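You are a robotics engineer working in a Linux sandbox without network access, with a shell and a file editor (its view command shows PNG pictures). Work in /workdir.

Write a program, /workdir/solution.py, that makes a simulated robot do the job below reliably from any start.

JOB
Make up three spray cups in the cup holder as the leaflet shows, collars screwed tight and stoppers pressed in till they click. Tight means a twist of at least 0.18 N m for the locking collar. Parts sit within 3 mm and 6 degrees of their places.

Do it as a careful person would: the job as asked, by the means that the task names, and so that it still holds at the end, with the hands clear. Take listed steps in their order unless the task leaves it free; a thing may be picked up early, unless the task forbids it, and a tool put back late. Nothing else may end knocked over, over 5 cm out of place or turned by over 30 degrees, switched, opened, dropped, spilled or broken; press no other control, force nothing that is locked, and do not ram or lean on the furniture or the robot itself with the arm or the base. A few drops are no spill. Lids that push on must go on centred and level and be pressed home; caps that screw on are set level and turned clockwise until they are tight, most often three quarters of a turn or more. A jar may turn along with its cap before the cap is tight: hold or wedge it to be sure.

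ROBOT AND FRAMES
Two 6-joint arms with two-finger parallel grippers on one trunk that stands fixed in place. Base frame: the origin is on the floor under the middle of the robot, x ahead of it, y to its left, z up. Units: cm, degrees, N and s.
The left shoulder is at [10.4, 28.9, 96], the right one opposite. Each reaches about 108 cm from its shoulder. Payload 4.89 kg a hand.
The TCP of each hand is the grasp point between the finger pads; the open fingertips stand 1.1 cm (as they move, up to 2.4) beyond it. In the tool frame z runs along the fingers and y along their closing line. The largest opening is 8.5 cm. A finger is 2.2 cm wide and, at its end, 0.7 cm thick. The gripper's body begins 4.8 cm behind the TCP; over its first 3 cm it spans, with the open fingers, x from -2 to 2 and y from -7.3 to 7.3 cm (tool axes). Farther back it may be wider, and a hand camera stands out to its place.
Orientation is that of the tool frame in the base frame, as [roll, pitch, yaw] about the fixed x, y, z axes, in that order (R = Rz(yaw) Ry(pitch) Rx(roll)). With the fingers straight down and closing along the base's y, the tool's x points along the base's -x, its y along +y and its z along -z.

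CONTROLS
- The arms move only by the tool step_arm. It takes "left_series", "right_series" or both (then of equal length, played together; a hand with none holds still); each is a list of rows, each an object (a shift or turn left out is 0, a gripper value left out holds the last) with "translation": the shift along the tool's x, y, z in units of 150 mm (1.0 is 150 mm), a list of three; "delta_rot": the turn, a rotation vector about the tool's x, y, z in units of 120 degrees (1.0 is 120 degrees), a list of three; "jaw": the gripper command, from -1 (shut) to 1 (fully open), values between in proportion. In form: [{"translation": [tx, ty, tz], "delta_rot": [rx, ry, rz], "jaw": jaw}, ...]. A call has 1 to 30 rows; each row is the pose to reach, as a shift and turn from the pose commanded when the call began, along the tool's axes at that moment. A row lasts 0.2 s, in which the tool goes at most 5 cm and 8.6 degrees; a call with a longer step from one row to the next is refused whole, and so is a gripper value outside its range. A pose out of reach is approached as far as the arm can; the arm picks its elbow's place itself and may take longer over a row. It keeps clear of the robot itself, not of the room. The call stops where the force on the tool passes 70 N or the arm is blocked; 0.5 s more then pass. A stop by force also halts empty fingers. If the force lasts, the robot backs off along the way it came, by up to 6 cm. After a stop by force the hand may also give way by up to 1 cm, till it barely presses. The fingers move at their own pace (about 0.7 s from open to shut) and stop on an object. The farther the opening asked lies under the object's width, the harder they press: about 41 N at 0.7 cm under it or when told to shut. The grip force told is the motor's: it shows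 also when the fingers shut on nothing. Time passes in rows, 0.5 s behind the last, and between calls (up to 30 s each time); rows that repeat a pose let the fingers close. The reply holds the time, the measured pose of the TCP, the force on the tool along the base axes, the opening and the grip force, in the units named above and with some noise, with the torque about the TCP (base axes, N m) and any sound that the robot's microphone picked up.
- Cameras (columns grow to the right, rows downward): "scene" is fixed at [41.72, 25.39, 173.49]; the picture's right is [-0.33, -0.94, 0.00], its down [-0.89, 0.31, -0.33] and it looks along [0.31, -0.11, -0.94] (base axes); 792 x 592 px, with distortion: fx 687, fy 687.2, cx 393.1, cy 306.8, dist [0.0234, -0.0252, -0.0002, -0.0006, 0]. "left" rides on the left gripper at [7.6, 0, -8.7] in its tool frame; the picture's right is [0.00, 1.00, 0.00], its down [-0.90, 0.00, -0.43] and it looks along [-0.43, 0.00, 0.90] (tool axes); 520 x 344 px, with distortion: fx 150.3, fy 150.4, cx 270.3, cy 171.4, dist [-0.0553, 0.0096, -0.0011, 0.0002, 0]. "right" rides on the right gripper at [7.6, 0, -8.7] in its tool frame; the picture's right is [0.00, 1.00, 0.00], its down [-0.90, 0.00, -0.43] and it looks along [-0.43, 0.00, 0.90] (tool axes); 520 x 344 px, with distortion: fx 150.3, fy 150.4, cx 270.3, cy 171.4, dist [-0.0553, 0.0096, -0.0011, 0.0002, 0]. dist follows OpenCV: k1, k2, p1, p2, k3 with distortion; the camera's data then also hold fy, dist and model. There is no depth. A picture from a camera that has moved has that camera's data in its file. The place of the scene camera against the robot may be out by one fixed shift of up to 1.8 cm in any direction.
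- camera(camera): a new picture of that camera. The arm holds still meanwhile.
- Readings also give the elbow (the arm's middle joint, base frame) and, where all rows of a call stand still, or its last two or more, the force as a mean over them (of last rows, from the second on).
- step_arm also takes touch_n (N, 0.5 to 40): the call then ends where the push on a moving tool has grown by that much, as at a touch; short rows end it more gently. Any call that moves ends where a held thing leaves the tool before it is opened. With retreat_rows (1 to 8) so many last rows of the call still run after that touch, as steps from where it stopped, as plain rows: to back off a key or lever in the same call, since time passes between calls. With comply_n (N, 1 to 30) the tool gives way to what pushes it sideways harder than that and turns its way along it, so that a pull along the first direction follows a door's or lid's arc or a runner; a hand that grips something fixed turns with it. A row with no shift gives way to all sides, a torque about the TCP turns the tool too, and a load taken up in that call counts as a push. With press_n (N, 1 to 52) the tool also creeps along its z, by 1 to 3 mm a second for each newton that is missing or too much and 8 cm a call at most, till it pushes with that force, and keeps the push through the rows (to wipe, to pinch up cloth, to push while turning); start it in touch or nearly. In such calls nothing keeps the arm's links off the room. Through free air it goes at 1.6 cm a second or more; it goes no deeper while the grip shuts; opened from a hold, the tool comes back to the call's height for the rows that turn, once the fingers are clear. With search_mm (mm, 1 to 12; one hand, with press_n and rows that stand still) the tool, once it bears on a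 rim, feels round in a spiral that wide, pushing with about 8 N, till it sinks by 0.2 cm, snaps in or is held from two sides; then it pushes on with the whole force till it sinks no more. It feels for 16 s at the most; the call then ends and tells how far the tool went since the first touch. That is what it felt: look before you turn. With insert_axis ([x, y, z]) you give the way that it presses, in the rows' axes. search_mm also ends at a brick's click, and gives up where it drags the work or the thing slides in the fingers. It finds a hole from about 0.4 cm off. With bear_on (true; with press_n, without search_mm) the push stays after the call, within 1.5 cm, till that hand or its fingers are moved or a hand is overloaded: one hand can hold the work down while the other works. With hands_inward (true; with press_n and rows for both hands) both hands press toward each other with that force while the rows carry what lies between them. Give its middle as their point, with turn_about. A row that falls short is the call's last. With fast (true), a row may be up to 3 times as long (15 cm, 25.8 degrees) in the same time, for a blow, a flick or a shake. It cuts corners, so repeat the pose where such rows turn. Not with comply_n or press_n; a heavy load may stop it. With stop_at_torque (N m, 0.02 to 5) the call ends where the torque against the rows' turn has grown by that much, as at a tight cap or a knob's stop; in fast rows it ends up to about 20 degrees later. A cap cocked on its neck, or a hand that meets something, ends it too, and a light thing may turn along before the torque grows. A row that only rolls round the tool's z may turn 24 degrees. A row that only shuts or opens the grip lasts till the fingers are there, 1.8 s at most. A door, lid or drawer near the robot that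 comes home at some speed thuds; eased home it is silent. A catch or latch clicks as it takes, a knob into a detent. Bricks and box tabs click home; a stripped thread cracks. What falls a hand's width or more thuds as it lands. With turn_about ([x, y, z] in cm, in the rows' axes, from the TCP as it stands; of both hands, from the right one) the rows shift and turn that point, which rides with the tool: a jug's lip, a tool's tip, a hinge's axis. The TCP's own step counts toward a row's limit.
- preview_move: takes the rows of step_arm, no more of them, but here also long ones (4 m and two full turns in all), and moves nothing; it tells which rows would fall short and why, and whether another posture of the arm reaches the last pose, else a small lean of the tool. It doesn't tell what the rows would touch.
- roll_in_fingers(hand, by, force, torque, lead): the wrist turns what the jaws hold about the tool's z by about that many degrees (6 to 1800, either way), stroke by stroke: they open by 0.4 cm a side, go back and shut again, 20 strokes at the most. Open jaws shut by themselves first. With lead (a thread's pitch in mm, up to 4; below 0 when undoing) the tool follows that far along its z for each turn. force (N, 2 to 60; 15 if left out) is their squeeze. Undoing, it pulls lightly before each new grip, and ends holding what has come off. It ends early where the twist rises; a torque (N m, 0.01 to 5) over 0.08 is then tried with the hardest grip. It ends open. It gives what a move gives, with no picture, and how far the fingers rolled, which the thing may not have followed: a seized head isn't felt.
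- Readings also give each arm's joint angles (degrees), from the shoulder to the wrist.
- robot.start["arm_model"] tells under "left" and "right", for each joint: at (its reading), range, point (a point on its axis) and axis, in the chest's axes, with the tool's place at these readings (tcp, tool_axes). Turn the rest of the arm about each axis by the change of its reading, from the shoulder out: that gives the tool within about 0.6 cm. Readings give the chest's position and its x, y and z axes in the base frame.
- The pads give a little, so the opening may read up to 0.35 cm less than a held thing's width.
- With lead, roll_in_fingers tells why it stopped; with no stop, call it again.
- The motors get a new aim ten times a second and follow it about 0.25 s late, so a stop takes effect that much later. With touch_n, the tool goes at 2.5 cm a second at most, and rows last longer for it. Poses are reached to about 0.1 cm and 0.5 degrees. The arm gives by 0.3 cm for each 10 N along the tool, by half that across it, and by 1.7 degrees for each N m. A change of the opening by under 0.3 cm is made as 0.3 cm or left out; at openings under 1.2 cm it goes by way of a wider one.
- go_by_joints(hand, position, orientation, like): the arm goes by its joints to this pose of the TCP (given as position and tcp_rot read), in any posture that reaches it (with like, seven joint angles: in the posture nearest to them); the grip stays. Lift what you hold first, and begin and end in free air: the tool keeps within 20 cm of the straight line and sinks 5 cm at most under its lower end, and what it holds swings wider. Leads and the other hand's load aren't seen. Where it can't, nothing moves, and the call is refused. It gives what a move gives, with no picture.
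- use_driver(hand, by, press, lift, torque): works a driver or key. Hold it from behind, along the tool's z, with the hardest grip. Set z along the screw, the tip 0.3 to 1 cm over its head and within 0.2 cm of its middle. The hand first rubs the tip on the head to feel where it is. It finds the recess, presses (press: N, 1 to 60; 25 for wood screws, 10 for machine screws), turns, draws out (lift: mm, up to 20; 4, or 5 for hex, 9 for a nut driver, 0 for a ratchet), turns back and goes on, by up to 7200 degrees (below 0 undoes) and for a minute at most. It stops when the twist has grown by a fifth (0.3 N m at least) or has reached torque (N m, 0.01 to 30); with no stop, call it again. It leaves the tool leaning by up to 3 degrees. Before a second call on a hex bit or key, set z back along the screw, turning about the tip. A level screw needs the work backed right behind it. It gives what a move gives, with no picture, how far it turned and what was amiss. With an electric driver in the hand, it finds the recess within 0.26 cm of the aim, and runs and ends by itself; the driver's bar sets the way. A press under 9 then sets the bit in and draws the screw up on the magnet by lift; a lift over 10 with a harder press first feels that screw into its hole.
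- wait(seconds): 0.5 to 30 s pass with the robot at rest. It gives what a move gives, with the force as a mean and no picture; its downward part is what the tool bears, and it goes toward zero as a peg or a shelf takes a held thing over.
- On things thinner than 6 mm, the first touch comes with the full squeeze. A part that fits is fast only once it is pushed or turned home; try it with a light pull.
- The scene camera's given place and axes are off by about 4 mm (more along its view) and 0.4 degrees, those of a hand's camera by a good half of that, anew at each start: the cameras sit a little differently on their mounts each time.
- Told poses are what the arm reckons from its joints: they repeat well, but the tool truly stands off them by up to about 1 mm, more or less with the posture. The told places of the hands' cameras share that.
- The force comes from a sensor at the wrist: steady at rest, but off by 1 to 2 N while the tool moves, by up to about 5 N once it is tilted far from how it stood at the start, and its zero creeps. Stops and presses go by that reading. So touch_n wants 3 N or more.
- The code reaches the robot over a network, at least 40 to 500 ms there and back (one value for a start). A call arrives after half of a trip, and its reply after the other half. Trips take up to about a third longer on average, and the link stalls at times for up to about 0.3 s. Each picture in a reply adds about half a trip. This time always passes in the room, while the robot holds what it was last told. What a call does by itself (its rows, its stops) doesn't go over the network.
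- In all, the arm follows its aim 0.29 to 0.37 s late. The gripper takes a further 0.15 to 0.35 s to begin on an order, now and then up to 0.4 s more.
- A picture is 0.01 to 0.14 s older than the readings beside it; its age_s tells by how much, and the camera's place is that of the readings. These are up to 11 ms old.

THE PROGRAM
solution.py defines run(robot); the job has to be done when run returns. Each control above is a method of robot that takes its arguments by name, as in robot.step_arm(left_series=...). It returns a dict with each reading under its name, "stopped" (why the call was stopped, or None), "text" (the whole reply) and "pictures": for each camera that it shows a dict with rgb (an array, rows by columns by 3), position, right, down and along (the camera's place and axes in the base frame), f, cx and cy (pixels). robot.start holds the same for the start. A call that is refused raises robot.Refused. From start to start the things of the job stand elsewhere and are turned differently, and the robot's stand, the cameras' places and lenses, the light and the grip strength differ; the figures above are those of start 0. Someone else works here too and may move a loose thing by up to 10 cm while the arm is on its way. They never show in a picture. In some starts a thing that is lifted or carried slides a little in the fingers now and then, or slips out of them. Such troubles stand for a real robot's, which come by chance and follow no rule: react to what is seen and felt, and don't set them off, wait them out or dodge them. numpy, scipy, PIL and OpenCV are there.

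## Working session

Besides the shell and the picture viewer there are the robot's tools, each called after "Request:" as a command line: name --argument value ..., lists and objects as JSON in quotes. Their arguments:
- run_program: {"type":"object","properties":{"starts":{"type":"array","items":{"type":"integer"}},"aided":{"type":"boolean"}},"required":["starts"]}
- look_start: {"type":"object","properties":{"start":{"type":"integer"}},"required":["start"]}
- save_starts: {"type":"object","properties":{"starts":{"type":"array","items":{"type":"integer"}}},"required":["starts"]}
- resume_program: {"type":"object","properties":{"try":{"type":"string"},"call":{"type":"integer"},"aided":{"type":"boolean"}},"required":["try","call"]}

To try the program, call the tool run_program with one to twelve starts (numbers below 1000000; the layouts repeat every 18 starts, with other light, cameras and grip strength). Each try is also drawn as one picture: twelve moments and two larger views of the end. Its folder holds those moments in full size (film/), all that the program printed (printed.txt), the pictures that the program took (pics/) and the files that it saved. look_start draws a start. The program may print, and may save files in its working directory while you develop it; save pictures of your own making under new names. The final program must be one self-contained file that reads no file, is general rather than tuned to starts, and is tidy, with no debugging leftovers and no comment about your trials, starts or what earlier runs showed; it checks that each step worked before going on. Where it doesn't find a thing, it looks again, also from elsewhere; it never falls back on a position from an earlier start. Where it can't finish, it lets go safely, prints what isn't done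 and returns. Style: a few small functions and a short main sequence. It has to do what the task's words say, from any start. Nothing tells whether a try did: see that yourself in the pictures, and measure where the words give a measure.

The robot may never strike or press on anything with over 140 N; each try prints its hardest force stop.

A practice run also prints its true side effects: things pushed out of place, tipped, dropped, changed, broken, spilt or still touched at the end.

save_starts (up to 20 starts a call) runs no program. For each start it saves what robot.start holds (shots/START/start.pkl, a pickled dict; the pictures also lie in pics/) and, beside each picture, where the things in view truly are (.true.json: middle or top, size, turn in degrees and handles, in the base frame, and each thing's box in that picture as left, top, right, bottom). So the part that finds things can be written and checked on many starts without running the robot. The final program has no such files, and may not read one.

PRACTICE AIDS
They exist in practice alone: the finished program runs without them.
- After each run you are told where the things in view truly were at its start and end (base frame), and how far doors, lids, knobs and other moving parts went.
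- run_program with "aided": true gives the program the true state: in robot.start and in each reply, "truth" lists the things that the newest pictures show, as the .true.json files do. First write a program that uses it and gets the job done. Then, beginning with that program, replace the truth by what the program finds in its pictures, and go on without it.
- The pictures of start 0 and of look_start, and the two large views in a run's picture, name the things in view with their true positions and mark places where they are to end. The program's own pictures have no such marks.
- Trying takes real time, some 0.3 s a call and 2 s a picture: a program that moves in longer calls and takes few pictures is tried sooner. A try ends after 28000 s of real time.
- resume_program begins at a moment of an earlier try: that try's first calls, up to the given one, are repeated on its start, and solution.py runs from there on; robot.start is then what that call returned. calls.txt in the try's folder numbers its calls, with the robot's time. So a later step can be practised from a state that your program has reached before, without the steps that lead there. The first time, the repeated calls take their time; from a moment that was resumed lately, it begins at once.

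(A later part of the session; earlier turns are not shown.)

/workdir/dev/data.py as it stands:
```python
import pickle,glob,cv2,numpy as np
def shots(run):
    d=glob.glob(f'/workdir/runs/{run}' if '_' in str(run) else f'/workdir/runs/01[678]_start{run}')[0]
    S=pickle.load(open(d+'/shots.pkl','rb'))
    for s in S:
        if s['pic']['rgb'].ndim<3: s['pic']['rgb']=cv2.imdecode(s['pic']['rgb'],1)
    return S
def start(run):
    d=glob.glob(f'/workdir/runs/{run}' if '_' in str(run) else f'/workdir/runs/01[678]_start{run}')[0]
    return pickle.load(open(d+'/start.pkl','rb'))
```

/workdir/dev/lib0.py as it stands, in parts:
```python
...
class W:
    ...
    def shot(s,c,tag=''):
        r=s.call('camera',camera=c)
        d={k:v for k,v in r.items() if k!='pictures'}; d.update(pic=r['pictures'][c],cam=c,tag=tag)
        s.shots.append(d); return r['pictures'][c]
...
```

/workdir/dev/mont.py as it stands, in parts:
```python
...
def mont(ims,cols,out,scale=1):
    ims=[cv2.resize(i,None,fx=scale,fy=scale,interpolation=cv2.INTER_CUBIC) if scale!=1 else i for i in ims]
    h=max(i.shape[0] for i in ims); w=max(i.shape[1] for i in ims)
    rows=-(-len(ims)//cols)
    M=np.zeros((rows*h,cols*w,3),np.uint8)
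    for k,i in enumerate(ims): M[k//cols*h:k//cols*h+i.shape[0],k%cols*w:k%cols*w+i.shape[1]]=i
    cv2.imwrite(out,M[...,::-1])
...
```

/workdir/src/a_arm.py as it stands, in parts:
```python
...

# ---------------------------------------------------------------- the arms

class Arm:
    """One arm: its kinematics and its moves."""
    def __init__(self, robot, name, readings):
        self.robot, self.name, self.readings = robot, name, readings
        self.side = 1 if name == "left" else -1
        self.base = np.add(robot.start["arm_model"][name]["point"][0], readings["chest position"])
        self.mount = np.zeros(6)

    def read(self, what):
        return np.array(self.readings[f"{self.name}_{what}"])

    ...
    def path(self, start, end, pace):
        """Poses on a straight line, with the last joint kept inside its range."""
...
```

View /workdir/pics/a.png

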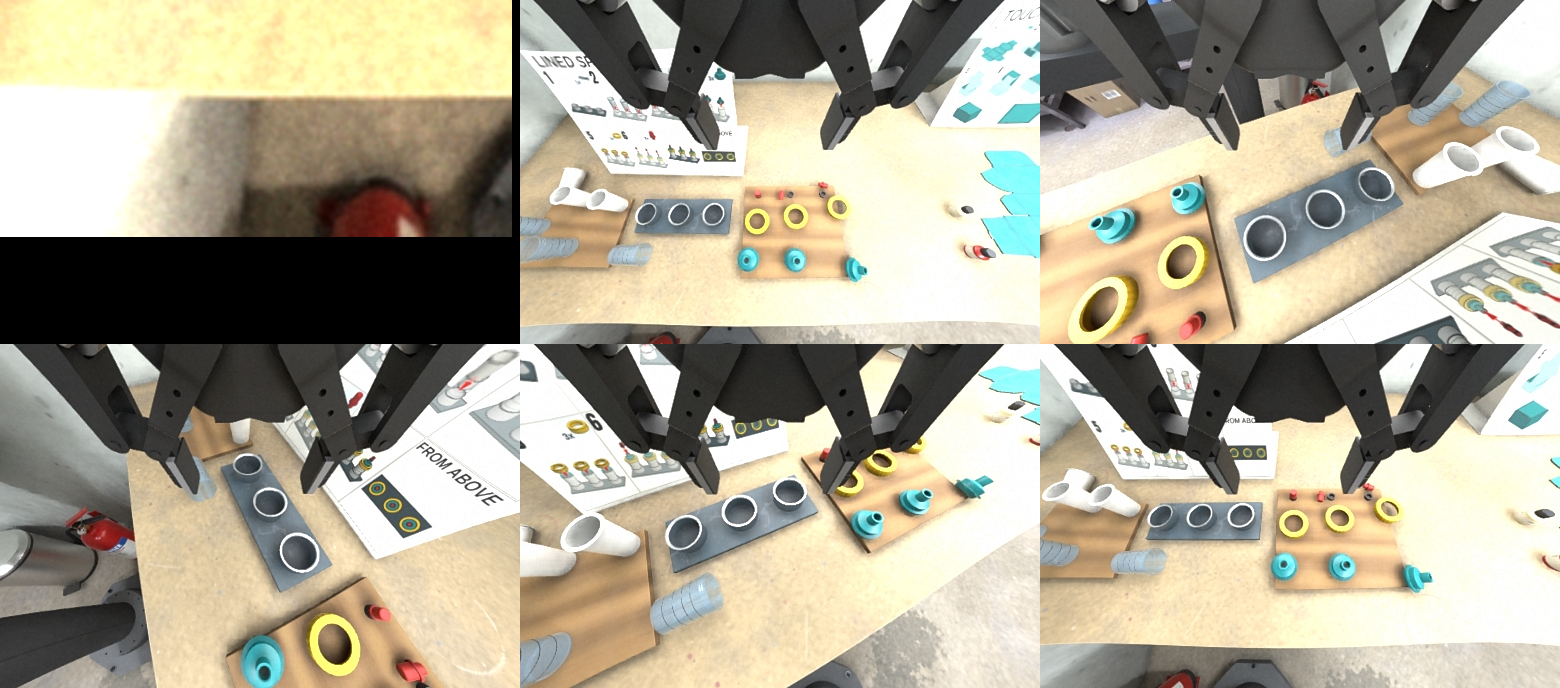

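```bash
cd /workdir; cat > src/a_base.py <<'EOF'
"""Makes up three lined spray cups in the holder: cups, liners, lids, collars, stoppers.

Lengths are in cm, angles in degrees, forces in N; poses are in the robot's base frame.
"""
import itertools
from dataclasses import dataclass, replace

import cv2
import numpy as np
from scipy import ndimage, optimize
from scipy.spatial.transform import Rotation

UP = np.array([0.0, 0.0, 1.0])
DOWN = np.diag([-1.0, 1.0, -1.0])
BENCH, BOARD, PLATE, RING = 74.0, 75.2, 75.0, 77.4
RING_PITCH, RING_RADIUS = 8.8, 2.58


class Trouble(Exception):
    """A step did not work."""


def norm(v):
    return np.linalg.norm(v, axis=-1)


def unit(v):
    return v / np.maximum(norm(v), 1e-9)[..., None]


def turn(vector):
    """The rotation matrix of a rotation vector in degrees."""
    return Rotation.from_rotvec(vector, degrees=True).as_matrix()


def angle(a, b):
    return np.degrees(np.arccos(np.clip(np.sum(a * b, -1), -1, 1)))


def heading(degrees):
    a = np.radians(degrees)
    return np.stack([np.cos(a), np.sin(a), 0 * a], -1)


def frame(axis):
    """Axes (as columns) whose third is the given one."""
    x = unit(np.cross([0.0, 1.0, 0.0] if abs(axis[1]) < 0.9 else UP, axis))
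    return np.stack([x, np.cross(axis, x), axis], 1)


def lattice(*axes):
    return np.stack(np.meshgrid(*axes, indexing="ij"), -1)


def ramp(values, low, high):
    return np.clip((values - low) / (high - low), 0, 1)


def tip_length(opening):
    """How far the fingertips stand beyond the TCP."""
    return 5.7 * np.sqrt(1 - ((opening / 2 - 0.57) / 5.7) ** 2) - 3.26


def finger_boxes(opening):
    """The fingers and their links as boxes (x, y and z ranges) in the tool frame."""
    gap, tip = opening / 2, tip_length(opening)
    half = [((-1.1, 1.1), (gap, gap + 0.75), (tip - 0.7, tip)),
            ((-1.1, 1.1), (gap, gap + 1.35), (tip - 3.7, tip - 0.7)),
            ((-1.4, 1.4), (gap, gap + 3.1), (tip - 5.7, tip - 3.5)),
            ((-2.0, 2.0), (max(gap - 1.5, 0), gap + 1.5), (tip - 5.7, tip - 3.8)),
            ((-2.0, 2.0), (0, min(gap + 4.5, 7.3)), (-9.0, max(tip - 5.7, -4.8)))]
    return half + [(x, (-y[1], -y[0]), z) for x, y, z in half]


EOF
cat > src/c_view.py <<'EOF'
# ---------------------------------------------------------------- pictures

class View:
    """A picture of a hand camera, sorted into the colours of the job."""

    def __init__(self, picture, arm):
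        self.lens = picture
        self.told = np.array(picture["position"]), np.array([picture[k] for k in ("right", "down", "along")])
        self.remount(arm.mount)
        self.clear = self.beside_hand(arm)
        light = np.log(cv2.GaussianBlur(picture["rgb"].astype(np.float32), (0, 0), 0.6) + 4)
        red, green, blue = np.moveaxis(light, -1, 0)
        tones = np.stack([blue - red, green - (red + blue) / 2, light.mean(-1)], -1)
        if arm.bench_tone is None:
            below = self.pixels(lattice(np.arange(60, 85.0), self.position[1] + np.arange(-40, 40.0), [BENCH]))
            seen = tones[below[..., 1].astype(int), below[..., 0].astype(int)][self.at(self.clear, below) > 0.9]
            counts, edges = np.histogram(seen[:, 0], np.arange(-0.6, -0.1, 0.01))
            commonest = edges[ndimage.gaussian_filter1d(counts * 1.0, 2).argmax()]
            arm.bench_tone = np.median(seen[abs(seen[:, 0] - commonest) < 0.05], 0)
        blue, green, self.bright = np.moveaxis(tones - arm.bench_tone, -1, 0)
        plain = ramp(abs(green + 0.01), 0.16, 0.1)
        self.colours = {"pale": ramp(blue, 0.03, 0.22) * plain,
                        "teal": ramp(blue, 0.2, 0.8) * ramp(green, 0.03, 0.15),
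                        "yellow": ramp(green, 0.04, 0.2) * ramp(blue, 0.3, 0.1),
                        "red": ramp(green, -0.06, -0.3),
                        "wood": ramp(blue, -0.08, -0.22) * plain,
                        "dark": ramp(self.bright, -0.7, -1.1) * ramp(blue, -0.1, 0.1) * plain}

    def remount(self, mount):
        position, axes = self.told
        self.position, self.axes = position + mount[:3] @ axes, turn(mount[3:]) @ axes

    def pixels(self, points):
        """Where points show; those out of view land on the picture's border."""
        local = (points - self.position) @ self.axes.T
        depth = np.maximum(local[..., 2], 0.05)
        x, y = local[..., 0] / depth, local[..., 1] / depth
        k1, k2, p1, p2, k3 = self.lens["dist"]
        r2 = np.minimum(x * x + y * y, 5.0)
        scale = 1 + r2 * (k1 + r2 * (k2 + r2 * k3) + 0) + 2 * (p1 * np.clip(y, -3, 3) + p2 * np.clip(x, -3, 3))
        rows, columns = self.lens["rgb"].shape[:2]
        return np.stack([np.clip((x * scale + p2 * r2) * self.lens["f"] + self.lens["cx"], 0, columns - 1),
                         np.clip((y * scale + p1 * r2) * self.lens["fy"] + self.lens["cy"], 0, rows - 1)], -1)

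    @staticmethod
    def at(image, pixels):
        return ndimage.map_coordinates(image, [pixels[..., 1], pixels[..., 0]], order=1)

    def beside_hand(self, arm):
        """1 where the picture shows the room, 0 on the hand and on the border."""
        position, axes = arm.pose
        mask = np.zeros(self.lens["rgb"].shape[:2], np.uint8)
        for box in finger_boxes(arm.opening):
            corners = self.pixels(position + lattice(*box).reshape(-1, 3) @ axes.T)
            cv2.fillConvexPoly(mask, cv2.convexHull(corners.round().astype(np.int32)), 1)
        mask[[0, -1]] = mask[:, [0, -1]] = 1
        return 1 - cv2.dilate(mask, np.ones((7, 7), np.uint8)).astype(np.float32)


def ring_scores(view, centres, radius):
    """How much each centre looks like that of a bright level ring, and how much of the ring shows."""
    spokes = heading(np.arange(0, 360, 10))
    inner, ridge, outer = (view.pixels(centres[..., None, :] + r * spokes) for r in radius + np.array([-0.45, 0, 0.45]))
    shown = view.at(view.clear, outer) * view.at(view.clear, inner)
    light = np.exp(view.bright)
    rise = 2 * view.at(light, ridge) - view.at(light, inner) - view.at(light, outer)
    return (rise * shown).sum(-1) / np.maximum(shown.sum(-1), 12), shown.mean(-1)


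def find_ring(view, guess, radius=RING_RADIUS):
    """The centre of the bright ring near the guess, or None."""
    for step in (0.15, 0.04, 0.01):
        offsets = step * np.arange(-5, 6)
        centres = guess + lattice(offsets, offsets, [0]).reshape(-1, 3)
        scores, shown = ring_scores(view, centres, radius)
        guess = centres[scores.argmax()]
    return guess if scores.max() > 0.2 and shown[scores.argmax()] > 0.75 else None


def calibrate(views, rings):
    """The camera's offset on its mount, and the rings' centres, that fit all views best."""
    sightings = [(view, i, find_ring(view, ring)) for view in views for i, ring in enumerate(rings)]
    sightings = [(view, i, view.pixels(centre)) for view, i, centre in sightings if centre is not None]
    if len(sightings) < 6:
        raise Trouble("the holder's rings are not seen well")

    def misfit(values):
        for view in views:
            view.remount(values[:6])
        centres = rings + np.pad(values[6:].reshape(3, 2), ((0, 0), (0, 1)))
        errors = [view.pixels(centres[i]) - pixel for view, i, pixel in sightings]
        return np.concatenate([*errors, values[:6], np.diff(centres, 2, axis=0)[0] * 20,
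                               [20 * (norm(centres[2] - centres[0]) - 2 * RING_PITCH)]])

    values = optimize.least_squares(misfit, np.zeros(12), loss="soft_l1", f_scale=0.4).x
    calibrate.res = misfit(values)[:2*len(sightings)]
    return values[:6], rings + np.pad(values[6:].reshape(3, 2), ((0, 0), (0, 1)))


EOF
python3 - <<'EOF'
s=open('/workdir/src/a_arm.py').read()
i=s.index('# ---------------------------------------------------------------- the arms')
open('/workdir/src/b_arm.py','w').write(s[i:].replace("self.mount = np.zeros(6)","self.mount, self.bench_tone = np.zeros(6), None"))
EOF
mv src/a_arm.py dev/old_arm.py
cat > dev/off.py <<'EOF'
# offline access to the program's code and to saved shots
import sys,glob,types,time; sys.path.insert(0,'/workdir/dev')
from data import *; from mont import mont
exec(compile(''.join(open(f).read() for f in sorted(glob.glob('/workdir/src/*.py'))),'/tmp/all.py','exec')); open('/tmp/all.py','w').write(''.join(open(f).read() for f in sorted(glob.glob('/workdir/src/*.py'))))
np.set_printoptions(precision=2,suppress=True,linewidth=200)
class Rec:
    def __init__(s,n):
        s.S=shots(n); s.st=start(n); s.rd=dict(s.st); rb=types.SimpleNamespace(start=s.st)
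        if 'arm_model' not in s.st: s.st['arm_model']={'left':{'point':[[6,42,0]]},'right':{'point':[[6,-42,0]]}}
        s.arms={k:Arm(rb,k,s.rd) for k in('left','right')}
    def view(s,k):
        sh=s.S[k]; s.rd.update(sh); v=View(sh['pic'],s.arms[sh['cam']]); v.shot=sh; return v
    def views(s,cam,tag): return [s.view(k) for k,sh in enumerate(s.S) if sh['cam']==cam and sh['tag'].startswith(tag)]
def flip(im): return np.ascontiguousarray(im[::-1,::-1])
def classes(v):
    im=np.zeros(v.clear.shape+(3,))
    for k,c in dict(pale=(255,255,255),teal=(0,200,200),yellow=(255,255,0),red=(255,0,0),wood=(120,70,20),dark=(-255,-255,0)).items(): im+=v.colours[k][...,None]*c
    return (np.clip(im,0,255)*(0.3+0.7*v.clear[...,None])).astype(np.uint8)
EOF
cat > /tmp/v.py <<'EOF'
exec(open('/workdir/dev/off.py').read())
ims=[]
for n in range(18,33):
    r=Rec(n); hx,hy=r.S[-1]['holder']; rings=np.array([[hx,hy+d,RING] for d in(-8.8,0,8.8)])
    for cam in('left','right'):
        f=r.views(cam,'first'); vs=r.views(cam,'calib'); t=time.time()
        m,c=calibrate(vs+f,rings)
        print(n,cam[0],r.arms[cam].bench_tone,m,(c-rings)[:,:2].mean(0),len(calibrate.res)//2,'rms',calibrate.res.std().round(2),round(time.time()-t,2),[v.lens['age_s'] for v in vs])
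    if n in(18,22,26):
        for k in(9,21,24): v=r.view(k); ims.append(flip(classes(v)))
        if n==26:
          for k in(9,21,24): v=r.view(k); ims.append(flip((v.lens['rgb']*v.clear[...,None]+(1-v.clear[...,None])*(v.lens['rgb']*.8+[50,0,0])).astype(np.uint8)))
mont(ims,3,'/workdir/pics/a.png')
EOF
python3 /tmp/v.py
```

```text
18 l [-0.29  0.05  5.17] [ 0.29  0.05 -0.02 -0.09 -0.07 -0.02] [ 0.05 -0.02] 15 rms 0.07 0.17 [0.047, 0.049, 0.019, 0.045]
18 r [-0.32  0.05  5.34] [-0.04 -0.09  0.08 -0.05 -0.04  0.03] [-0.06  0.15] 15 rms 0.09 0.15 [0.029, 0.022, 0.025, 0.05]
19 l [-0.4   0.05  4.96] [-0.   -0.05 -0.18 -0.02 -0.02 -0.  ] [ 0.04 -0.1 ] 15 rms 0.1 0.13 [0.026, 0.022, 0.051, 0.041]
19 r [-0.45  0.03  4.99] [ 0.05 -0.01 -0.23 -0.09  0.14 -0.14] [-0.08 -0.04] 15 rms 0.11 0.15 [0.023, 0.019, 0.048, 0.034]
20 l [-0.31  0.03  4.51] [-0.22  0.06 -0.32 -0.2  -0.04 -0.01] [0.02 0.02] 15 rms 0.12 0.19 [0.029, 0.042, 0.045, 0.05]
20 r [-0.26  0.03  4.98] [ 0.11 -0.1  -0.07 -0.06  0.1  -0.24] [ 0.07 -0.05] 15 rms 0.11 0.14 [0.051, 0.044, 0.024, 0.02]
21 l [-0.34  0.06  4.8 ] [-0.07  0.08  0.06  0.03  0.04  0.05] [0.03 0.1 ] 15 rms 0.1 0.13 [0.029, 0.055, 0.048, 0.041]
21 r [-0.39  0.04  5.17] [ 0.12  0.24 -0.53 -0.06  0.21 -0.39] [ 0.02 -0.13] 15 rms 0.14 0.17 [0.033, 0.026, 0.053, 0.046]
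22 l [-0.25  0.07  4.8 ] [ 0.11 -0.    0.25  0.05 -0.12  0.09] [0.06 0.02] 15 rms 0.07 0.14 [0.035, 0.041, 0.052, 0.029]
22 r [-0.29  0.05  5.38] [ 0.04  0.08 -0.3  -0.03 -0.21 -0.21] [-0.01 -0.11] 15 rms 0.09 0.15 [0.055, 0.042, 0.039, 0.036]
23 l [-0.3   0.04  4.92] [ 0.01  0.05 -0.26 -0.03 -0.13 -0.08] [ 0.1  -0.05] 15 rms 0.1 0.15 [0.025, 0.051, 0.033, 0.026]
23 r [-0.27  0.03  5.14] [ 0.25 -0.01 -0.3  -0.11 -0.18 -0.13] [-0.05 -0.06] 15 rms 0.08 0.16 [0.043, 0.049, 0.051, 0.023]
24 l [-0.34  0.03  4.74] [ 0.18  0.12 -0.34 -0.08 -0.03  0.06] [ 0.06 -0.06] 15 rms 0.09 0.17 [0.115, 0.099, 0.108, 0.126]
24 r [-0.34  0.02  5.08] [ 0.08 -0.11 -0.04 -0.05 -0.19 -0.13] [ 0.03 -0.05] 15 rms 0.1 0.19 [0.108, 0.126, 0.112, 0.12]
25 l [-0.33  0.03  4.7 ] [ 0.14  0.06  0.06  0.14 -0.06  0.29] [-0.04 -0.04] 15 rms 0.11 0.16 [0.028, 0.035, 0.025, 0.049]
25 r [-0.2   0.03  5.1 ] [-0.01 -0.   -0.15 -0.16  0.04 -0.05] [ 0.15 -0.14] 15 rms 0.13 0.16 [0.023, 0.047, 0.026, 0.054]
26 l [-0.28  0.04  4.82] [ 0.08  0.02 -0.42  0.05 -0.07  0.05] [0.03 0.  ] 15 rms 0.1 0.17 [0.024, 0.023, 0.023, 0.022]
26 r [-0.28  0.03  5.11] [-0.15  0.01 -0.26 -0.2  -0.38 -0.17] [ 0.05 -0.18] 15 rms 0.12 0.17 [0.047, 0.036, 0.036, 0.045]
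27 l [-0.29  0.05  4.71] [ 0.07 -0.03 -0.21 -0.16 -0.07 -0.18] [0.06 0.06] 15 rms 0.1 0.13 [0.102, 0.103, 0.085, 0.096]
27 r [-0.31  0.03  4.87] [ 0.23 -0.23 -0.27 -0.07  0.14 -0.09] [-0.04 -0.04] 15 rms 0.1 0.13 [0.085, 0.093, 0.075, 0.093]
28 l [-0.26  0.05  4.89] [-0.    0.3  -0.11 -0.11 -0.14 -0.13] [-0.03 -0.03] 15 rms 0.09 0.15 [0.027, 0.03, 0.036, 0.051]
28 r [-0.25  0.04  5.08] [-0.17  0.04  0.01  0.05 -0.11 -0.09] [ 0.1  -0.11] 15 rms 0.09 0.13 [0.047, 0.029, 0.045, 0.051]
29 l [-0.29  0.05  4.68] [ 0.21  0.05 -0.26 -0.17 -0.06  0.06] [0.06 0.07] 15 rms 0.09 0.14 [0.045, 0.047, 0.026, 0.051]
29 r [-0.23  0.04  4.93] [ 0.04  0.16 -0.12  0.06  0.02 -0.3 ] [-0.06 -0.13] 15 rms 0.13 0.14 [0.025, 0.05, 0.041, 0.02]
30 l [-0.3   0.03  5.07] [-0.04 -0.21 -0.2   0.32 -0.34  0.23] [-0.08 -0.03] 15 rms 0.11 0.14 [0.044, 0.03, 0.039, 0.049]
30 r [-0.32  0.03  5.22] [ 0.27  0.25  0.14 -0.08 -0.13 -0.24] [0.09 0.07] 15 rms 0.1 0.16 [0.028, 0.038, 0.047, 0.023]
31 l [-0.38  0.06  4.87] [-0.07 -0.11 -0.63 -0.18 -0.05  0.01] [-0.02 -0.05] 15 rms 0.14 0.19 [0.116, 0.126, 0.126, 0.105]
31 r [-0.38  0.05  5.09] [-0.02  0.01 -0.03 -0.1  -0.1  -0.33] [ 0.13 -0.14] 15 rms 0.12 0.17 [0.133, 0.106, 0.116, 0.106]
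32 l [-0.4   0.04  4.62] [ 0.03  0.22 -0.04  0.2  -0.16  0.08] [ 0.05 -0.01] 15 rms 0.09 0.15 [0.035, 0.038, 0.03, 0.033]
32 r [-0.34  0.04  4.92] [-0.04  0.34 -0.66  0.01  0.   -0.3 ] [-0.07 -0.1 ] 15 rms 0.18 0.15 [0.041, 0.034, 0.046, 0.028]
```

View /workdir/pics/a.png

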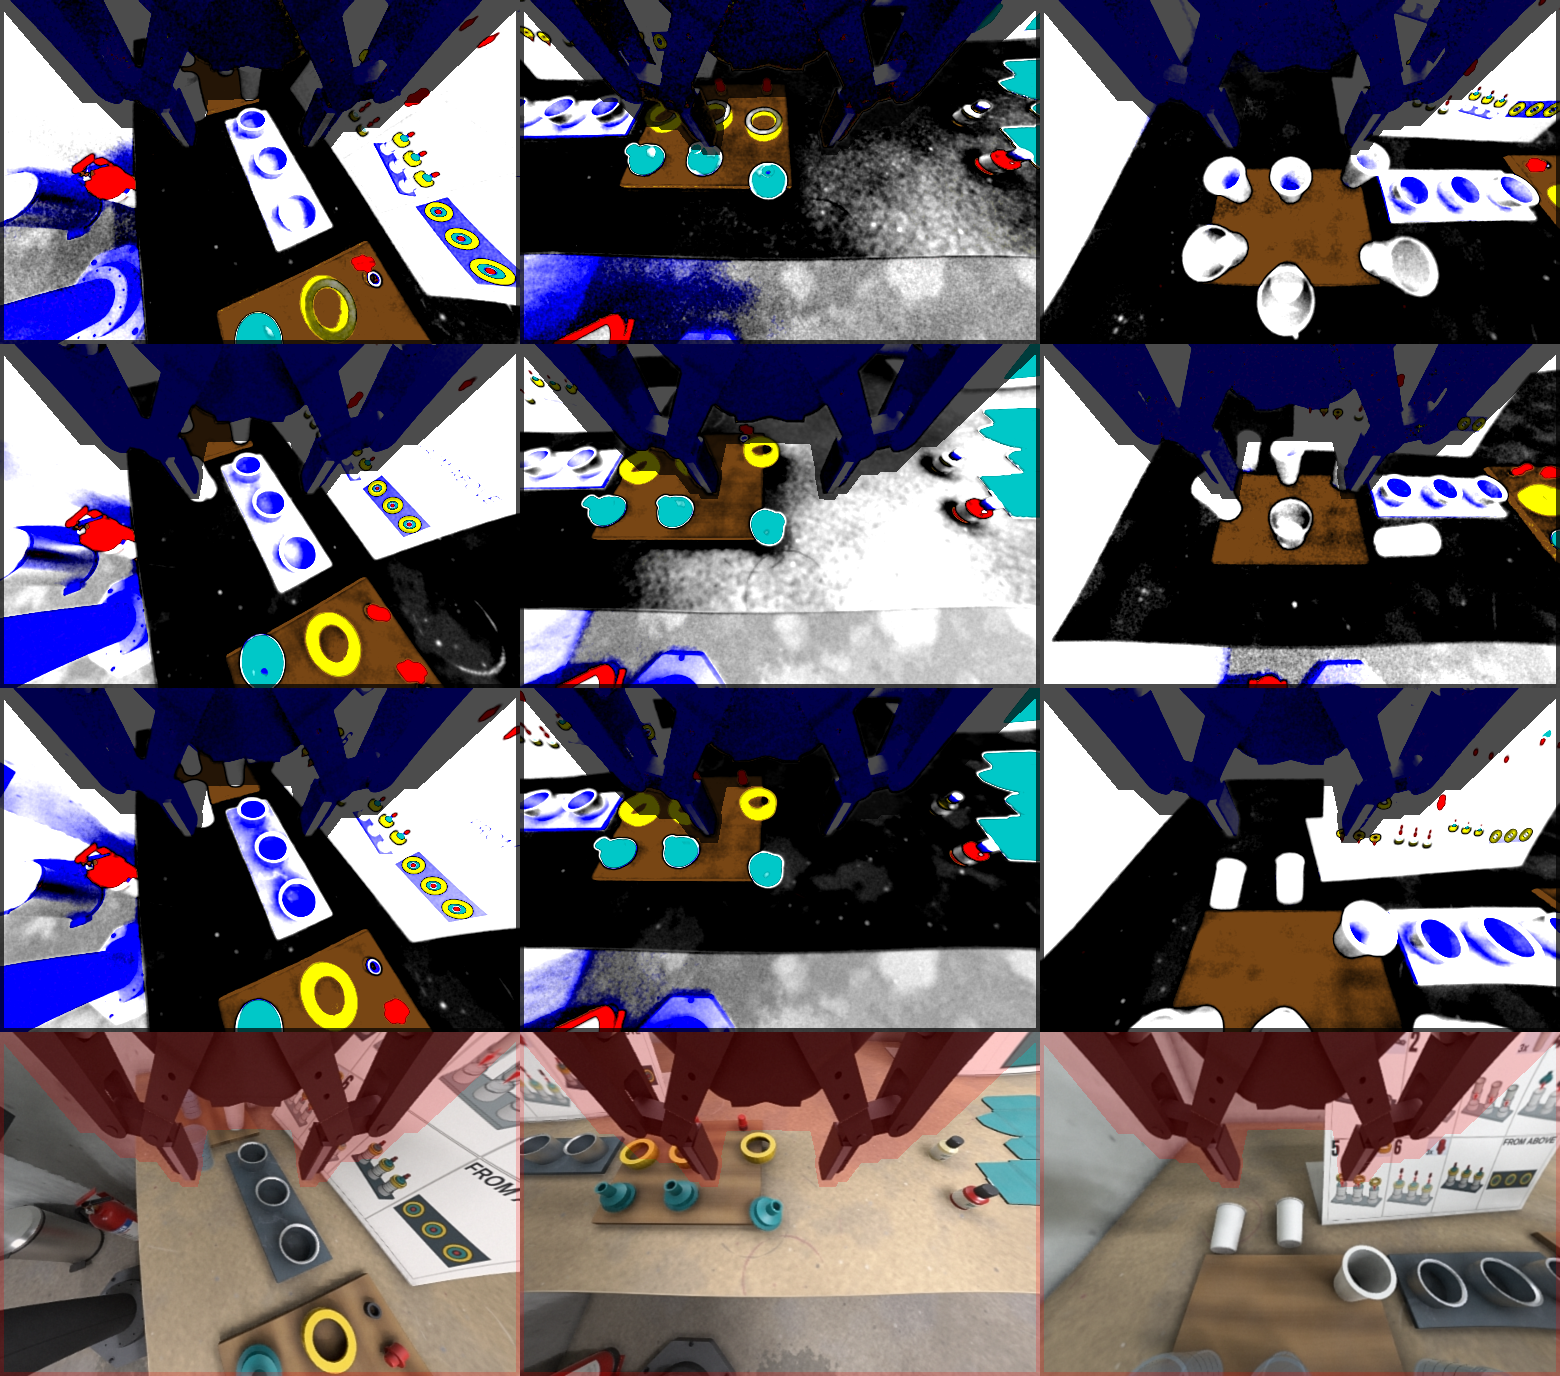

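```bash
cd /workdir; python3 - <<'EOF'
s=open('src/c_view.py').read()
s=s.replace('''                        "dark": ramp(self.bright, -0.7, -1.1) * ramp(blue, -0.1, 0.1) * plain}
''','''                        "dark": ramp(self.bright, -0.7, -1.1) * ramp(blue, -0.1, 0.1) * plain}
        glare = ramp(picture["rgb"][..., :2].min(-1).astype(np.float32), 238, 250)
        self.shapes = dict(self.colours, yellow=np.maximum(self.colours["yellow"], glare),
                           pale=0.6 * self.colours["pale"] + 0.4 * ramp(blue, -0.3, 0.4) * plain)
''').replace(" + r2 * k3) + 0)"," + r2 * k3))")
open('src/c_view.py','w').write(s)
s=open('src/a_base.py').read()
s=s.replace("74.0, 75.2, 75.0, 77.4","74.0, 75.2, 75.0, 77.25")
open('src/a_base.py','w').write(s)
EOF
cat > src/d_part.py <<'EOF'
# ---------------------------------------------------------------- the parts

@dataclass(frozen=True)
class Kind:
    """A kind of part: a stack of cone slices (low height, low radius, high height, high radius)."""
    name: str
    colour: str
    slices: tuple
    rests: tuple

    @property
    def height(self):
        return self.slices[-1][2]

    @property
    def radius(self):
        return np.max(np.array(self.slices)[:, 1::2])


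CUP = Kind("cup", "pale", ((0, 2.17, 7.2, 2.5),), (0, 87.4, 180))
LINER = Kind("liner", "pale", ((0, 1.85, 6.65, 2.15), (6.65, 2.5, 6.8, 2.5)), (0, 84.4, 180))
LID = Kind("lid", "teal", ((0, 1.97, 0.6, 1.97), (0.6, 2.5, 0.8, 2.5), (0.8, 1.92, 1.8, 1.92),
                           (1.8, 1.92, 2.25, 0.85), (2.25, 0.85, 3.6, 0.85)), (0, 30))
COLLAR = Kind("collar", "yellow", ((0, 2.88, 1.55, 2.88),), (0,))
STOPPER = Kind("stopper", "red", ((0, 0.5, 1.0, 0.52), (1.0, 0.88, 1.2, 0.88), (1.2, 0.7, 2.5, 0.7)), (0, 98, 180))
KINDS = CUP, LINER, LID, COLLAR, STOPPER


@dataclass(eq=False)
class Part:
    """A part with the middle of its lower end and its axis; match tells how well it fitted the pictures."""
    kind: Kind
    foot: np.ndarray
    axis: np.ndarray
    match: float = 0.0

    @property
    def centre(self):
        return self.foot + self.axis * self.kind.height / 2

    @property
    def tilt(self):
        return angle(self.axis, UP)

    @property
    def lowest(self):
        height, radius = np.reshape(self.kind.slices, (-1, 2)).T
        return self.foot[2] + np.min(height * self.axis[2] - radius * norm(self.axis[:2]))

    def resting(self, level):
        return replace(self, foot=self.foot + (level - self.lowest) * UP)

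    def hides(self, eye, points):
        """Whether the lines from the eye through the points meet the part."""
        axes = frame(self.axis)
        start, rays = (eye - self.foot) @ axes, (points - eye) @ axes
        low, low_radius, high, high_radius = np.array(self.kind.slices).T[..., None]
        ends = (np.array([low, high]) - start[2]) / (rays[:, 2] + 1e-9)
        nearest = -(rays[:, :2] @ start[:2]) / (np.sum(rays[:, :2] ** 2, 1) + 1e-9)
        x, y, z = np.moveaxis(start + np.array([*ends, np.clip(nearest, ends.min(0), ends.max(0))])[..., None] * rays, -1, 0)
        return (np.hypot(x, y) < low_radius + (high_radius - low_radius) * (z - low) / (high - low)).any((0, 1))

    def outline(self, eye):
        """Points of the outline seen from the eye, and the outward directions there."""
        axes = frame(self.axis)
        start = (eye - self.foot) @ axes
        spokes = heading(np.arange(0, 360, 10))
        height, radius = np.unique(np.reshape(self.kind.slices, (-1, 2)), axis=0).T[..., None, None]
        rims = radius * spokes + height * UP
        out = unit(np.cross(spokes[:, [1, 0, 2]] * [-1, 1, 0], rims - start))
        points, outward = [rims.reshape(-1, 3)], [(out * np.sign(np.sum(out * spokes, -1))[..., None]).reshape(-1, 3)]
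        for low, low_radius, high, high_radius in self.kind.slices:
            slope = (high_radius - low_radius) / (high - low)
            cosine = (low_radius + slope * (start[2] - low)) / (norm(start[:2]) + 1e-9)
            rises = np.arange(0.2, high - low - 0.1, self.kind.radius / 5)[:, None]
            for side in (-1, 1) if abs(cosine) < 1 else ():
                spoke = heading(np.degrees(np.arctan2(start[1], start[0]) + side * np.arccos(cosine)))
                points.append((low_radius + slope * rises) * spoke + (low + rises) * UP)
                outward.append(unit(spoke - slope * UP) + 0 * rises)
        points, outward = self.foot + np.concatenate(points) @ axes.T, np.concatenate(outward) @ axes.T
        shown = ~self.hides(eye, points + 0.02 * outward)
        return points[shown], outward[shown]


def edge_offsets(part, view, reach, others):
    """Outline points, their outward directions, cm per pixel, and the offset and strength of the edge there."""
    points, outward = part.outline(view.position)
    for other in others:
        if norm(other.centre - view.position) < norm(part.centre - view.position):
            shown = ~other.hides(view.position, points + 0.1 * outward)
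            points, outward = points[shown], outward[shown]
    pixels = view.pixels(points)
    stride = view.pixels(points + 0.05 * outward) - pixels
    shown = view.at(view.clear, pixels + 2 * unit(stride)) > 0.9
    points, outward, pixels, stride = points[shown], outward[shown], pixels[shown], stride[shown]
    steps = np.arange(-reach - 1.5, reach + 1.6, 0.5)
    values = view.at(view.shapes[part.kind.colour], pixels[:, None] + steps[:, None] * unit(stride)[:, None])
    falls, steps = np.maximum(values[:, :-6] - values[:, 6:], 0), steps[3:-3]
    best = steps[(falls * np.exp(-0.5 * (steps / reach) ** 2)).argmax(1)]
    falls = falls * (abs(steps - best[:, None]) < 2.1)
    weights = np.maximum(falls - 0.5 * falls.max(1, keepdims=True), 0) + 1e-9
    return points, outward, 0.05 / (norm(stride) + 1e-9), weights @ steps / weights.sum(1), falls.max(1)


def fit(part, views, slack=(2, 2, 2, 40, 40, 40), axes=np.eye(3), reaches=(6, 5, 4, 3, 3, 3), others=()):
    """The part moved onto its outline in the views; slack is the shift and turn expected along the axes."""
    basis = np.eye(7)
    basis[:3, :3] = basis[3:6, 3:6] = axes
    prior = basis @ np.diag(np.array([*slack[:3], *np.radians(slack[3:]), 0.3]) ** -2.0) @ basis.T
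    moved = np.zeros(7)
    for reach in reaches:
        points, outward, size, offset, strength = map(
            np.concatenate, zip(*(edge_offsets(part, view, reach, others) for view in views)))
        slopes = np.c_[np.c_[outward, np.cross(points - part.centre, outward)] / size[:, None], np.ones(len(size))]
        errors, step = offset - moved[6], np.zeros(7)
        for spread in (reach / 2, reach / 4, reach / 5):
            weights = strength ** 2 / (1 + ((errors - slopes @ step) / spread) ** 2)
            step = np.linalg.solve(slopes.T * weights @ slopes + prior, slopes.T * weights @ errors - prior @ moved)
        moved += step
        axis = turn(np.degrees(step[3:6])) @ part.axis
        agreement = strength * np.exp(-((errors - slopes @ step) / 0.8) ** 2)
        part = Part(part.kind, part.centre + step[:3] - axis * part.kind.height / 2, axis,
                    agreement.sum() / max(len(size), 15))
    part.bias = moved[6]; part.n=len(size)
    return part


EOF
cat >> dev/off.py <<'EOF'
NAMES={'outer cup':CUP,'cup liner':LINER,'strainer lid':LID,'locking collar':COLLAR,'spout stopper':STOPPER}
def truths(sh): return [t for t in sh['truth'] if t['name'] in NAMES]
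def calibrated(n):
    r=Rec(n); hx,hy=r.S[-1]['holder']; r.rings=np.array([[hx,hy+d,RING] for d in(-8.8,0,8.8)])
    for cam in('left','right'): r.arms[cam].mount,r.arms[cam].rings=calibrate(r.views(cam,'first')+r.views(cam,'calib'),r.rings)
    return r
def draw(v,parts,scale=2,col=(255,0,255)):
    im=cv2.resize(v.lens['rgb'],None,fx=scale,fy=scale,interpolation=cv2.INTER_CUBIC)
    for p in parts:
        for u in v.pixels(p.outline(v.position)[0]): cv2.circle(im,tuple(((u+.5)*scale-.5).round().astype(int).tolist()),0 if scale<3 else 1,col,-1)
    return im
EOF
cat > /tmp/v.py <<'EOF'
exec(open('/workdir/dev/off.py').read())
E={}
for n in range(18,33):
    r=calibrated(n)
    for cam in('left','right'):
        sv=r.views(cam,'survey'); cl=r.views(cam,'close'); ro=(r.arms[cam].rings-r.rings).mean(0)
        for t in truths(sv[0].shot):
            k=NAMES[t['name']]
            if (k.colour=='pale')!=(cam=='left') or t['tilt']>1: continue
            p=Part(k,np.array(t['centre'])-UP*k.height/2+[.3,-.3,.3],UP)
            t0=time.time(); q=fit(p,sv); dt=time.time()-t0
            E.setdefault(k.name+' survey',[]).append([*(q.centre-t['centre']),q.tilt,q.bias,q.match,dt])
            c=[v for v in cl if v.shot['tag']=='close '+str(t['centre'])]
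            if c:
                q=fit(p,c); E.setdefault(k.name+' close free',[]).append([*(q.centre-t['centre']),q.tilt,q.bias,q.match,dt])
                q=fit(replace(p,foot=p.foot-.3*UP),c,slack=(2,2,.01,.1,.1,.1)); E.setdefault(k.name+' close',[]).append([*(q.centre-t['centre']),q.tilt,q.bias,q.match,dt])
for k,e in sorted(E.items()):
    e=np.array(e); print(f'{k:20}',len(e),'mean',e.mean(0),'sd',e.std(0)[:6],'max',abs(e).max(0)[:4],'min',e[:,5].min().round(2))
EOF
python3 /tmp/v.py
```

```text
collar close         44 mean [-0.02 -0.02  0.    0.    0.73  0.64  0.02] sd [0.1  0.07 0.   0.   0.29 0.09] max [0.21 0.15 0.   0.  ] min 0.4
collar close free    44 mean [-0.38 -0.01  1.04  6.8   0.02  0.81  0.02] sd [0.12 0.07 0.39 2.55 0.01 0.08] max [ 0.67  0.14  1.57 10.36] min 0.42
collar survey        44 mean [-0.05 -0.03  0.16  7.28  1.07  0.78  0.02] sd [0.09 0.08 0.08 2.68 0.31 0.05] max [ 0.24  0.17  0.27 11.05] min 0.6
cup close            37 mean [ 0.05  0.02 -0.    0.01 -0.05  0.46  0.02] sd [0.06 0.06 0.   0.   0.13 0.06] max [0.15 0.18 0.   0.01] min 0.33
cup close free       37 mean [ 0.12  0.02  0.07  2.7  -0.02  0.51  0.02] sd [0.24 0.1  0.22 3.71 0.01 0.06] max [ 0.86  0.42  0.56 14.13] min 0.37
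cup survey           37 mean [ 0.01  0.04  0.04  0.58 -0.16  0.45  0.02] sd [0.06 0.06 0.06 0.4  0.26 0.06] max [0.13 0.18 0.14 1.73] min 0.36
lid close            40 mean [ 0.04 -0.05 -0.    0.   -0.49  0.82  0.03] sd [0.09 0.09 0.   0.   0.15 0.2 ] max [0.3 0.3 0.  0. ] min 0.0
lid close free       40 mean [ 0.3  -0.   -0.86  4.83 -0.03  0.93  0.03] sd [0.1  0.12 0.48 4.13 0.01 0.16] max [ 0.48  0.46  1.97 19.76] min 0.0
lid survey           40 mean [ 0.01 -0.02  0.07  1.74 -0.5   0.87  0.03] sd [0.08 0.08 0.05 0.74 0.08 0.06] max [0.16 0.16 0.18 3.58] min 0.73
liner close          35 mean [0.08 0.02 0.   0.01 0.28 0.51 0.02] sd [0.05 0.05 0.   0.   0.09 0.05] max [0.15 0.12 0.   0.01] min 0.41
liner close free     35 mean [-0.06  0.    0.48  2.44 -0.01  0.66  0.02] sd [0.08 0.07 0.14 0.62 0.02 0.05] max [0.2  0.15 0.78 4.34] min 0.54
liner survey         35 mean [0.05 0.01 0.13 1.6  0.27 0.52 0.02] sd [0.05 0.09 0.09 0.75 0.11 0.06] max [0.17 0.18 0.26 3.11] min 0.36
stopper close        21 mean [-0.08 -0.03  0.    0.    0.27  0.88  0.02] sd [0.07 0.08 0.   0.   0.14 0.06] max [0.18 0.14 0.   0.  ] min 0.7
stopper close free   21 mean [-0.34 -0.04  0.58  2.61  0.06  0.89  0.02] sd [0.13 0.09 0.38 0.96 0.03 0.06] max [0.55 0.15 1.17 3.99] min 0.71
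stopper survey       21 mean [-0.01 -0.08 -0.12  4.35  0.2   0.85  0.02] sd [0.08 0.1  0.05 1.41 0.12 0.04] max [0.16 0.24 0.22 7.2 ] min 0.73
```

```bash
cd /workdir; python3 - <<'EOF'
s=open('src/c_view.py').read()
i=s.index("        glare = ramp"); j=s.index("    def remount")
s=s[:i]+'''        glare = ramp(picture["rgb"][..., :2].min(-1).astype(np.float32), 238, 250)
        self.shapes = dict(self.colours, yellow=np.maximum(self.colours["yellow"], glare))
        cast, tint = arm.bench_tone[:2]
        red, green, blue = np.moveaxis(np.exp(light - [0, cast / 2 + tint, cast]).astype(np.float32), -1, 0)
        self.contrasts = {"pale": blue - red, "teal": blue + green - 2 * red, "red": red + blue - 2 * green,
                          "yellow": np.maximum(2 * green - red - blue, 60 * glare)}

'''+s[j:]
open('src/c_view.py','w').write(s)
s=open('src/d_part.py').read()
i=s.index("    values = view.at(view.shapes"); j=s.index("def fit")
s=s[:i]+'''    lines = pixels[:, None] + steps[:, None] * unit(stride)[:, None]
    shape, contrast = view.at(view.shapes[part.kind.colour], lines), view.at(view.contrasts[part.kind.colour], lines)
    falls, steps = np.maximum(shape[:, :-6] - shape[:, 6:], 0), steps[3:-3]
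    near = abs(steps - steps[(falls * np.exp(-0.5 * (steps / reach) ** 2)).argmax(1), None]) < 2.1
    slopes = (contrast[:, 2:-4] - contrast[:, 4:-2]) * near
    weights = np.maximum(slopes - 0.5 * slopes.max(1, keepdims=True), 0) + 1e-9 * near
    return points, outward, 0.05 / (norm(stride) + 1e-9), weights @ steps / weights.sum(1), (falls * near).max(1)


'''+s[j:]
open('src/d_part.py','w').write(s)
EOF
cp /tmp/v.py dev/acc.py; python3 dev/acc.py
```

```text
collar close         44 mean [ 0.03 -0.03  0.    0.    0.09  0.78  0.02] sd [0.08 0.07 0.   0.   0.08 0.09] max [0.17 0.14 0.   0.  ] min 0.36
collar close free    44 mean [-0.02 -0.03  0.3   8.53  0.01  0.82  0.02] sd [0.08 0.07 0.13 1.37 0.   0.08] max [ 0.17  0.14  0.66 12.26] min 0.41
collar survey        44 mean [-0.03 -0.06  0.22  7.91  0.09  0.84  0.02] sd [0.08 0.08 0.06 2.46 0.08 0.05] max [ 0.21  0.18  0.32 12.68] min 0.61
cup close            37 mean [0.04 0.02 0.   0.   0.04 0.64 0.02] sd [0.05 0.05 0.   0.   0.06 0.09] max [0.11 0.12 0.   0.01] min 0.44
cup close free       37 mean [ 0.07  0.03  0.11  2.23 -0.03  0.67  0.02] sd [0.25 0.12 0.14 4.03 0.01 0.08] max [ 0.86  0.5   0.45 14.14] min 0.54
cup survey           37 mean [ 0.02  0.02  0.02  0.37 -0.09  0.63  0.02] sd [0.05 0.05 0.04 0.18 0.07 0.06] max [0.09 0.14 0.11 0.82] min 0.51
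lid close            40 mean [ 0.06 -0.04 -0.    0.   -0.18  0.92  0.03] sd [0.09 0.08 0.   0.   0.05 0.15] max [0.3 0.3 0.  0. ] min 0.0
lid close free       40 mean [ 0.15 -0.03 -0.22  1.19 -0.01  0.92  0.03] sd [0.08 0.08 0.13 0.73 0.   0.15] max [0.3  0.3  0.46 3.31] min 0.0
lid survey           40 mean [-0.01 -0.01  0.09  1.3  -0.35  0.9   0.03] sd [0.09 0.07 0.05 0.53 0.04 0.05] max [0.18 0.13 0.18 2.33] min 0.78
liner close          35 mean [ 0.04  0.02  0.    0.01 -0.03  0.83  0.02] sd [0.04 0.05 0.   0.   0.07 0.05] max [0.11 0.13 0.   0.02] min 0.68
liner close free     35 mean [ 0.08 -0.    0.02  1.31 -0.04  0.84  0.02] sd [0.07 0.06 0.09 0.94 0.03 0.07] max [0.26 0.16 0.17 4.44] min 0.69
liner survey         35 mean [ 0.02  0.    0.04  0.56 -0.01  0.79  0.02] sd [0.05 0.07 0.06 0.39 0.08 0.09] max [0.1  0.15 0.14 1.64] min 0.55
stopper close        21 mean [-0.05 -0.04 -0.    0.   -0.07  0.91  0.02] sd [0.06 0.09 0.   0.   0.07 0.05] max [0.14 0.15 0.   0.  ] min 0.75
stopper close free   21 mean [ 0.   -0.04 -0.11  3.01 -0.02  0.93  0.02] sd [0.14 0.09 0.33 1.43 0.02 0.05] max [0.24 0.15 0.72 6.29] min 0.8
stopper survey       21 mean [ 0.   -0.1  -0.02  5.69 -0.21  0.83  0.02] sd [0.07 0.11 0.06 1.88 0.11 0.04] max [ 0.15  0.24  0.15 11.67] min 0.72
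```

```bash
cd /workdir; cat >> dev/off.py <<'EOF'
def crop(v,p,half=45,scale=5,parts=None):
    u=v.pixels(p.centre).round().astype(int); im=draw(v,parts if parts is not None else [p],scale)
    im=np.pad(im,((half*scale,)*2,(half*scale,)*2,(0,0)))
    return flip(im[u[1]*scale:(u[1]+2*half)*scale,u[0]*scale:(u[0]+2*half)*scale])
EOF
cat > /tmp/v.py <<'EOF'
exec(open('/workdir/dev/off.py').read())
r=calibrated(24); ims=[]
for name,c,ks in(('locking collar',[76.8,-25.5,76],(8,10,27,33)),('strainer lid',[68.2,-25.9,77],(8,10,25,33))):
    k=NAMES[name]; p=fit(Part(k,np.array([*c[:2],75.2]),UP),r.views('right','survey'),slack=(2,2,.01,.1,.1,.1))
    for i in ks: ims.append(crop(r.view(i),p,38))
r=calibrated(19); p=Part(STOPPER,np.array([78.3,-19.5,75.2]),UP); p=fit(p,r.views('right','survey'),slack=(2,2,.01,.1,.1,.1))
for i in (8,23,27,31): ims.append(crop(r.view(i),p,19,10))
mont(ims,4,'/workdir/pics/a.png')
EOF
python3 /tmp/v.py
```

```text
(no output)
```

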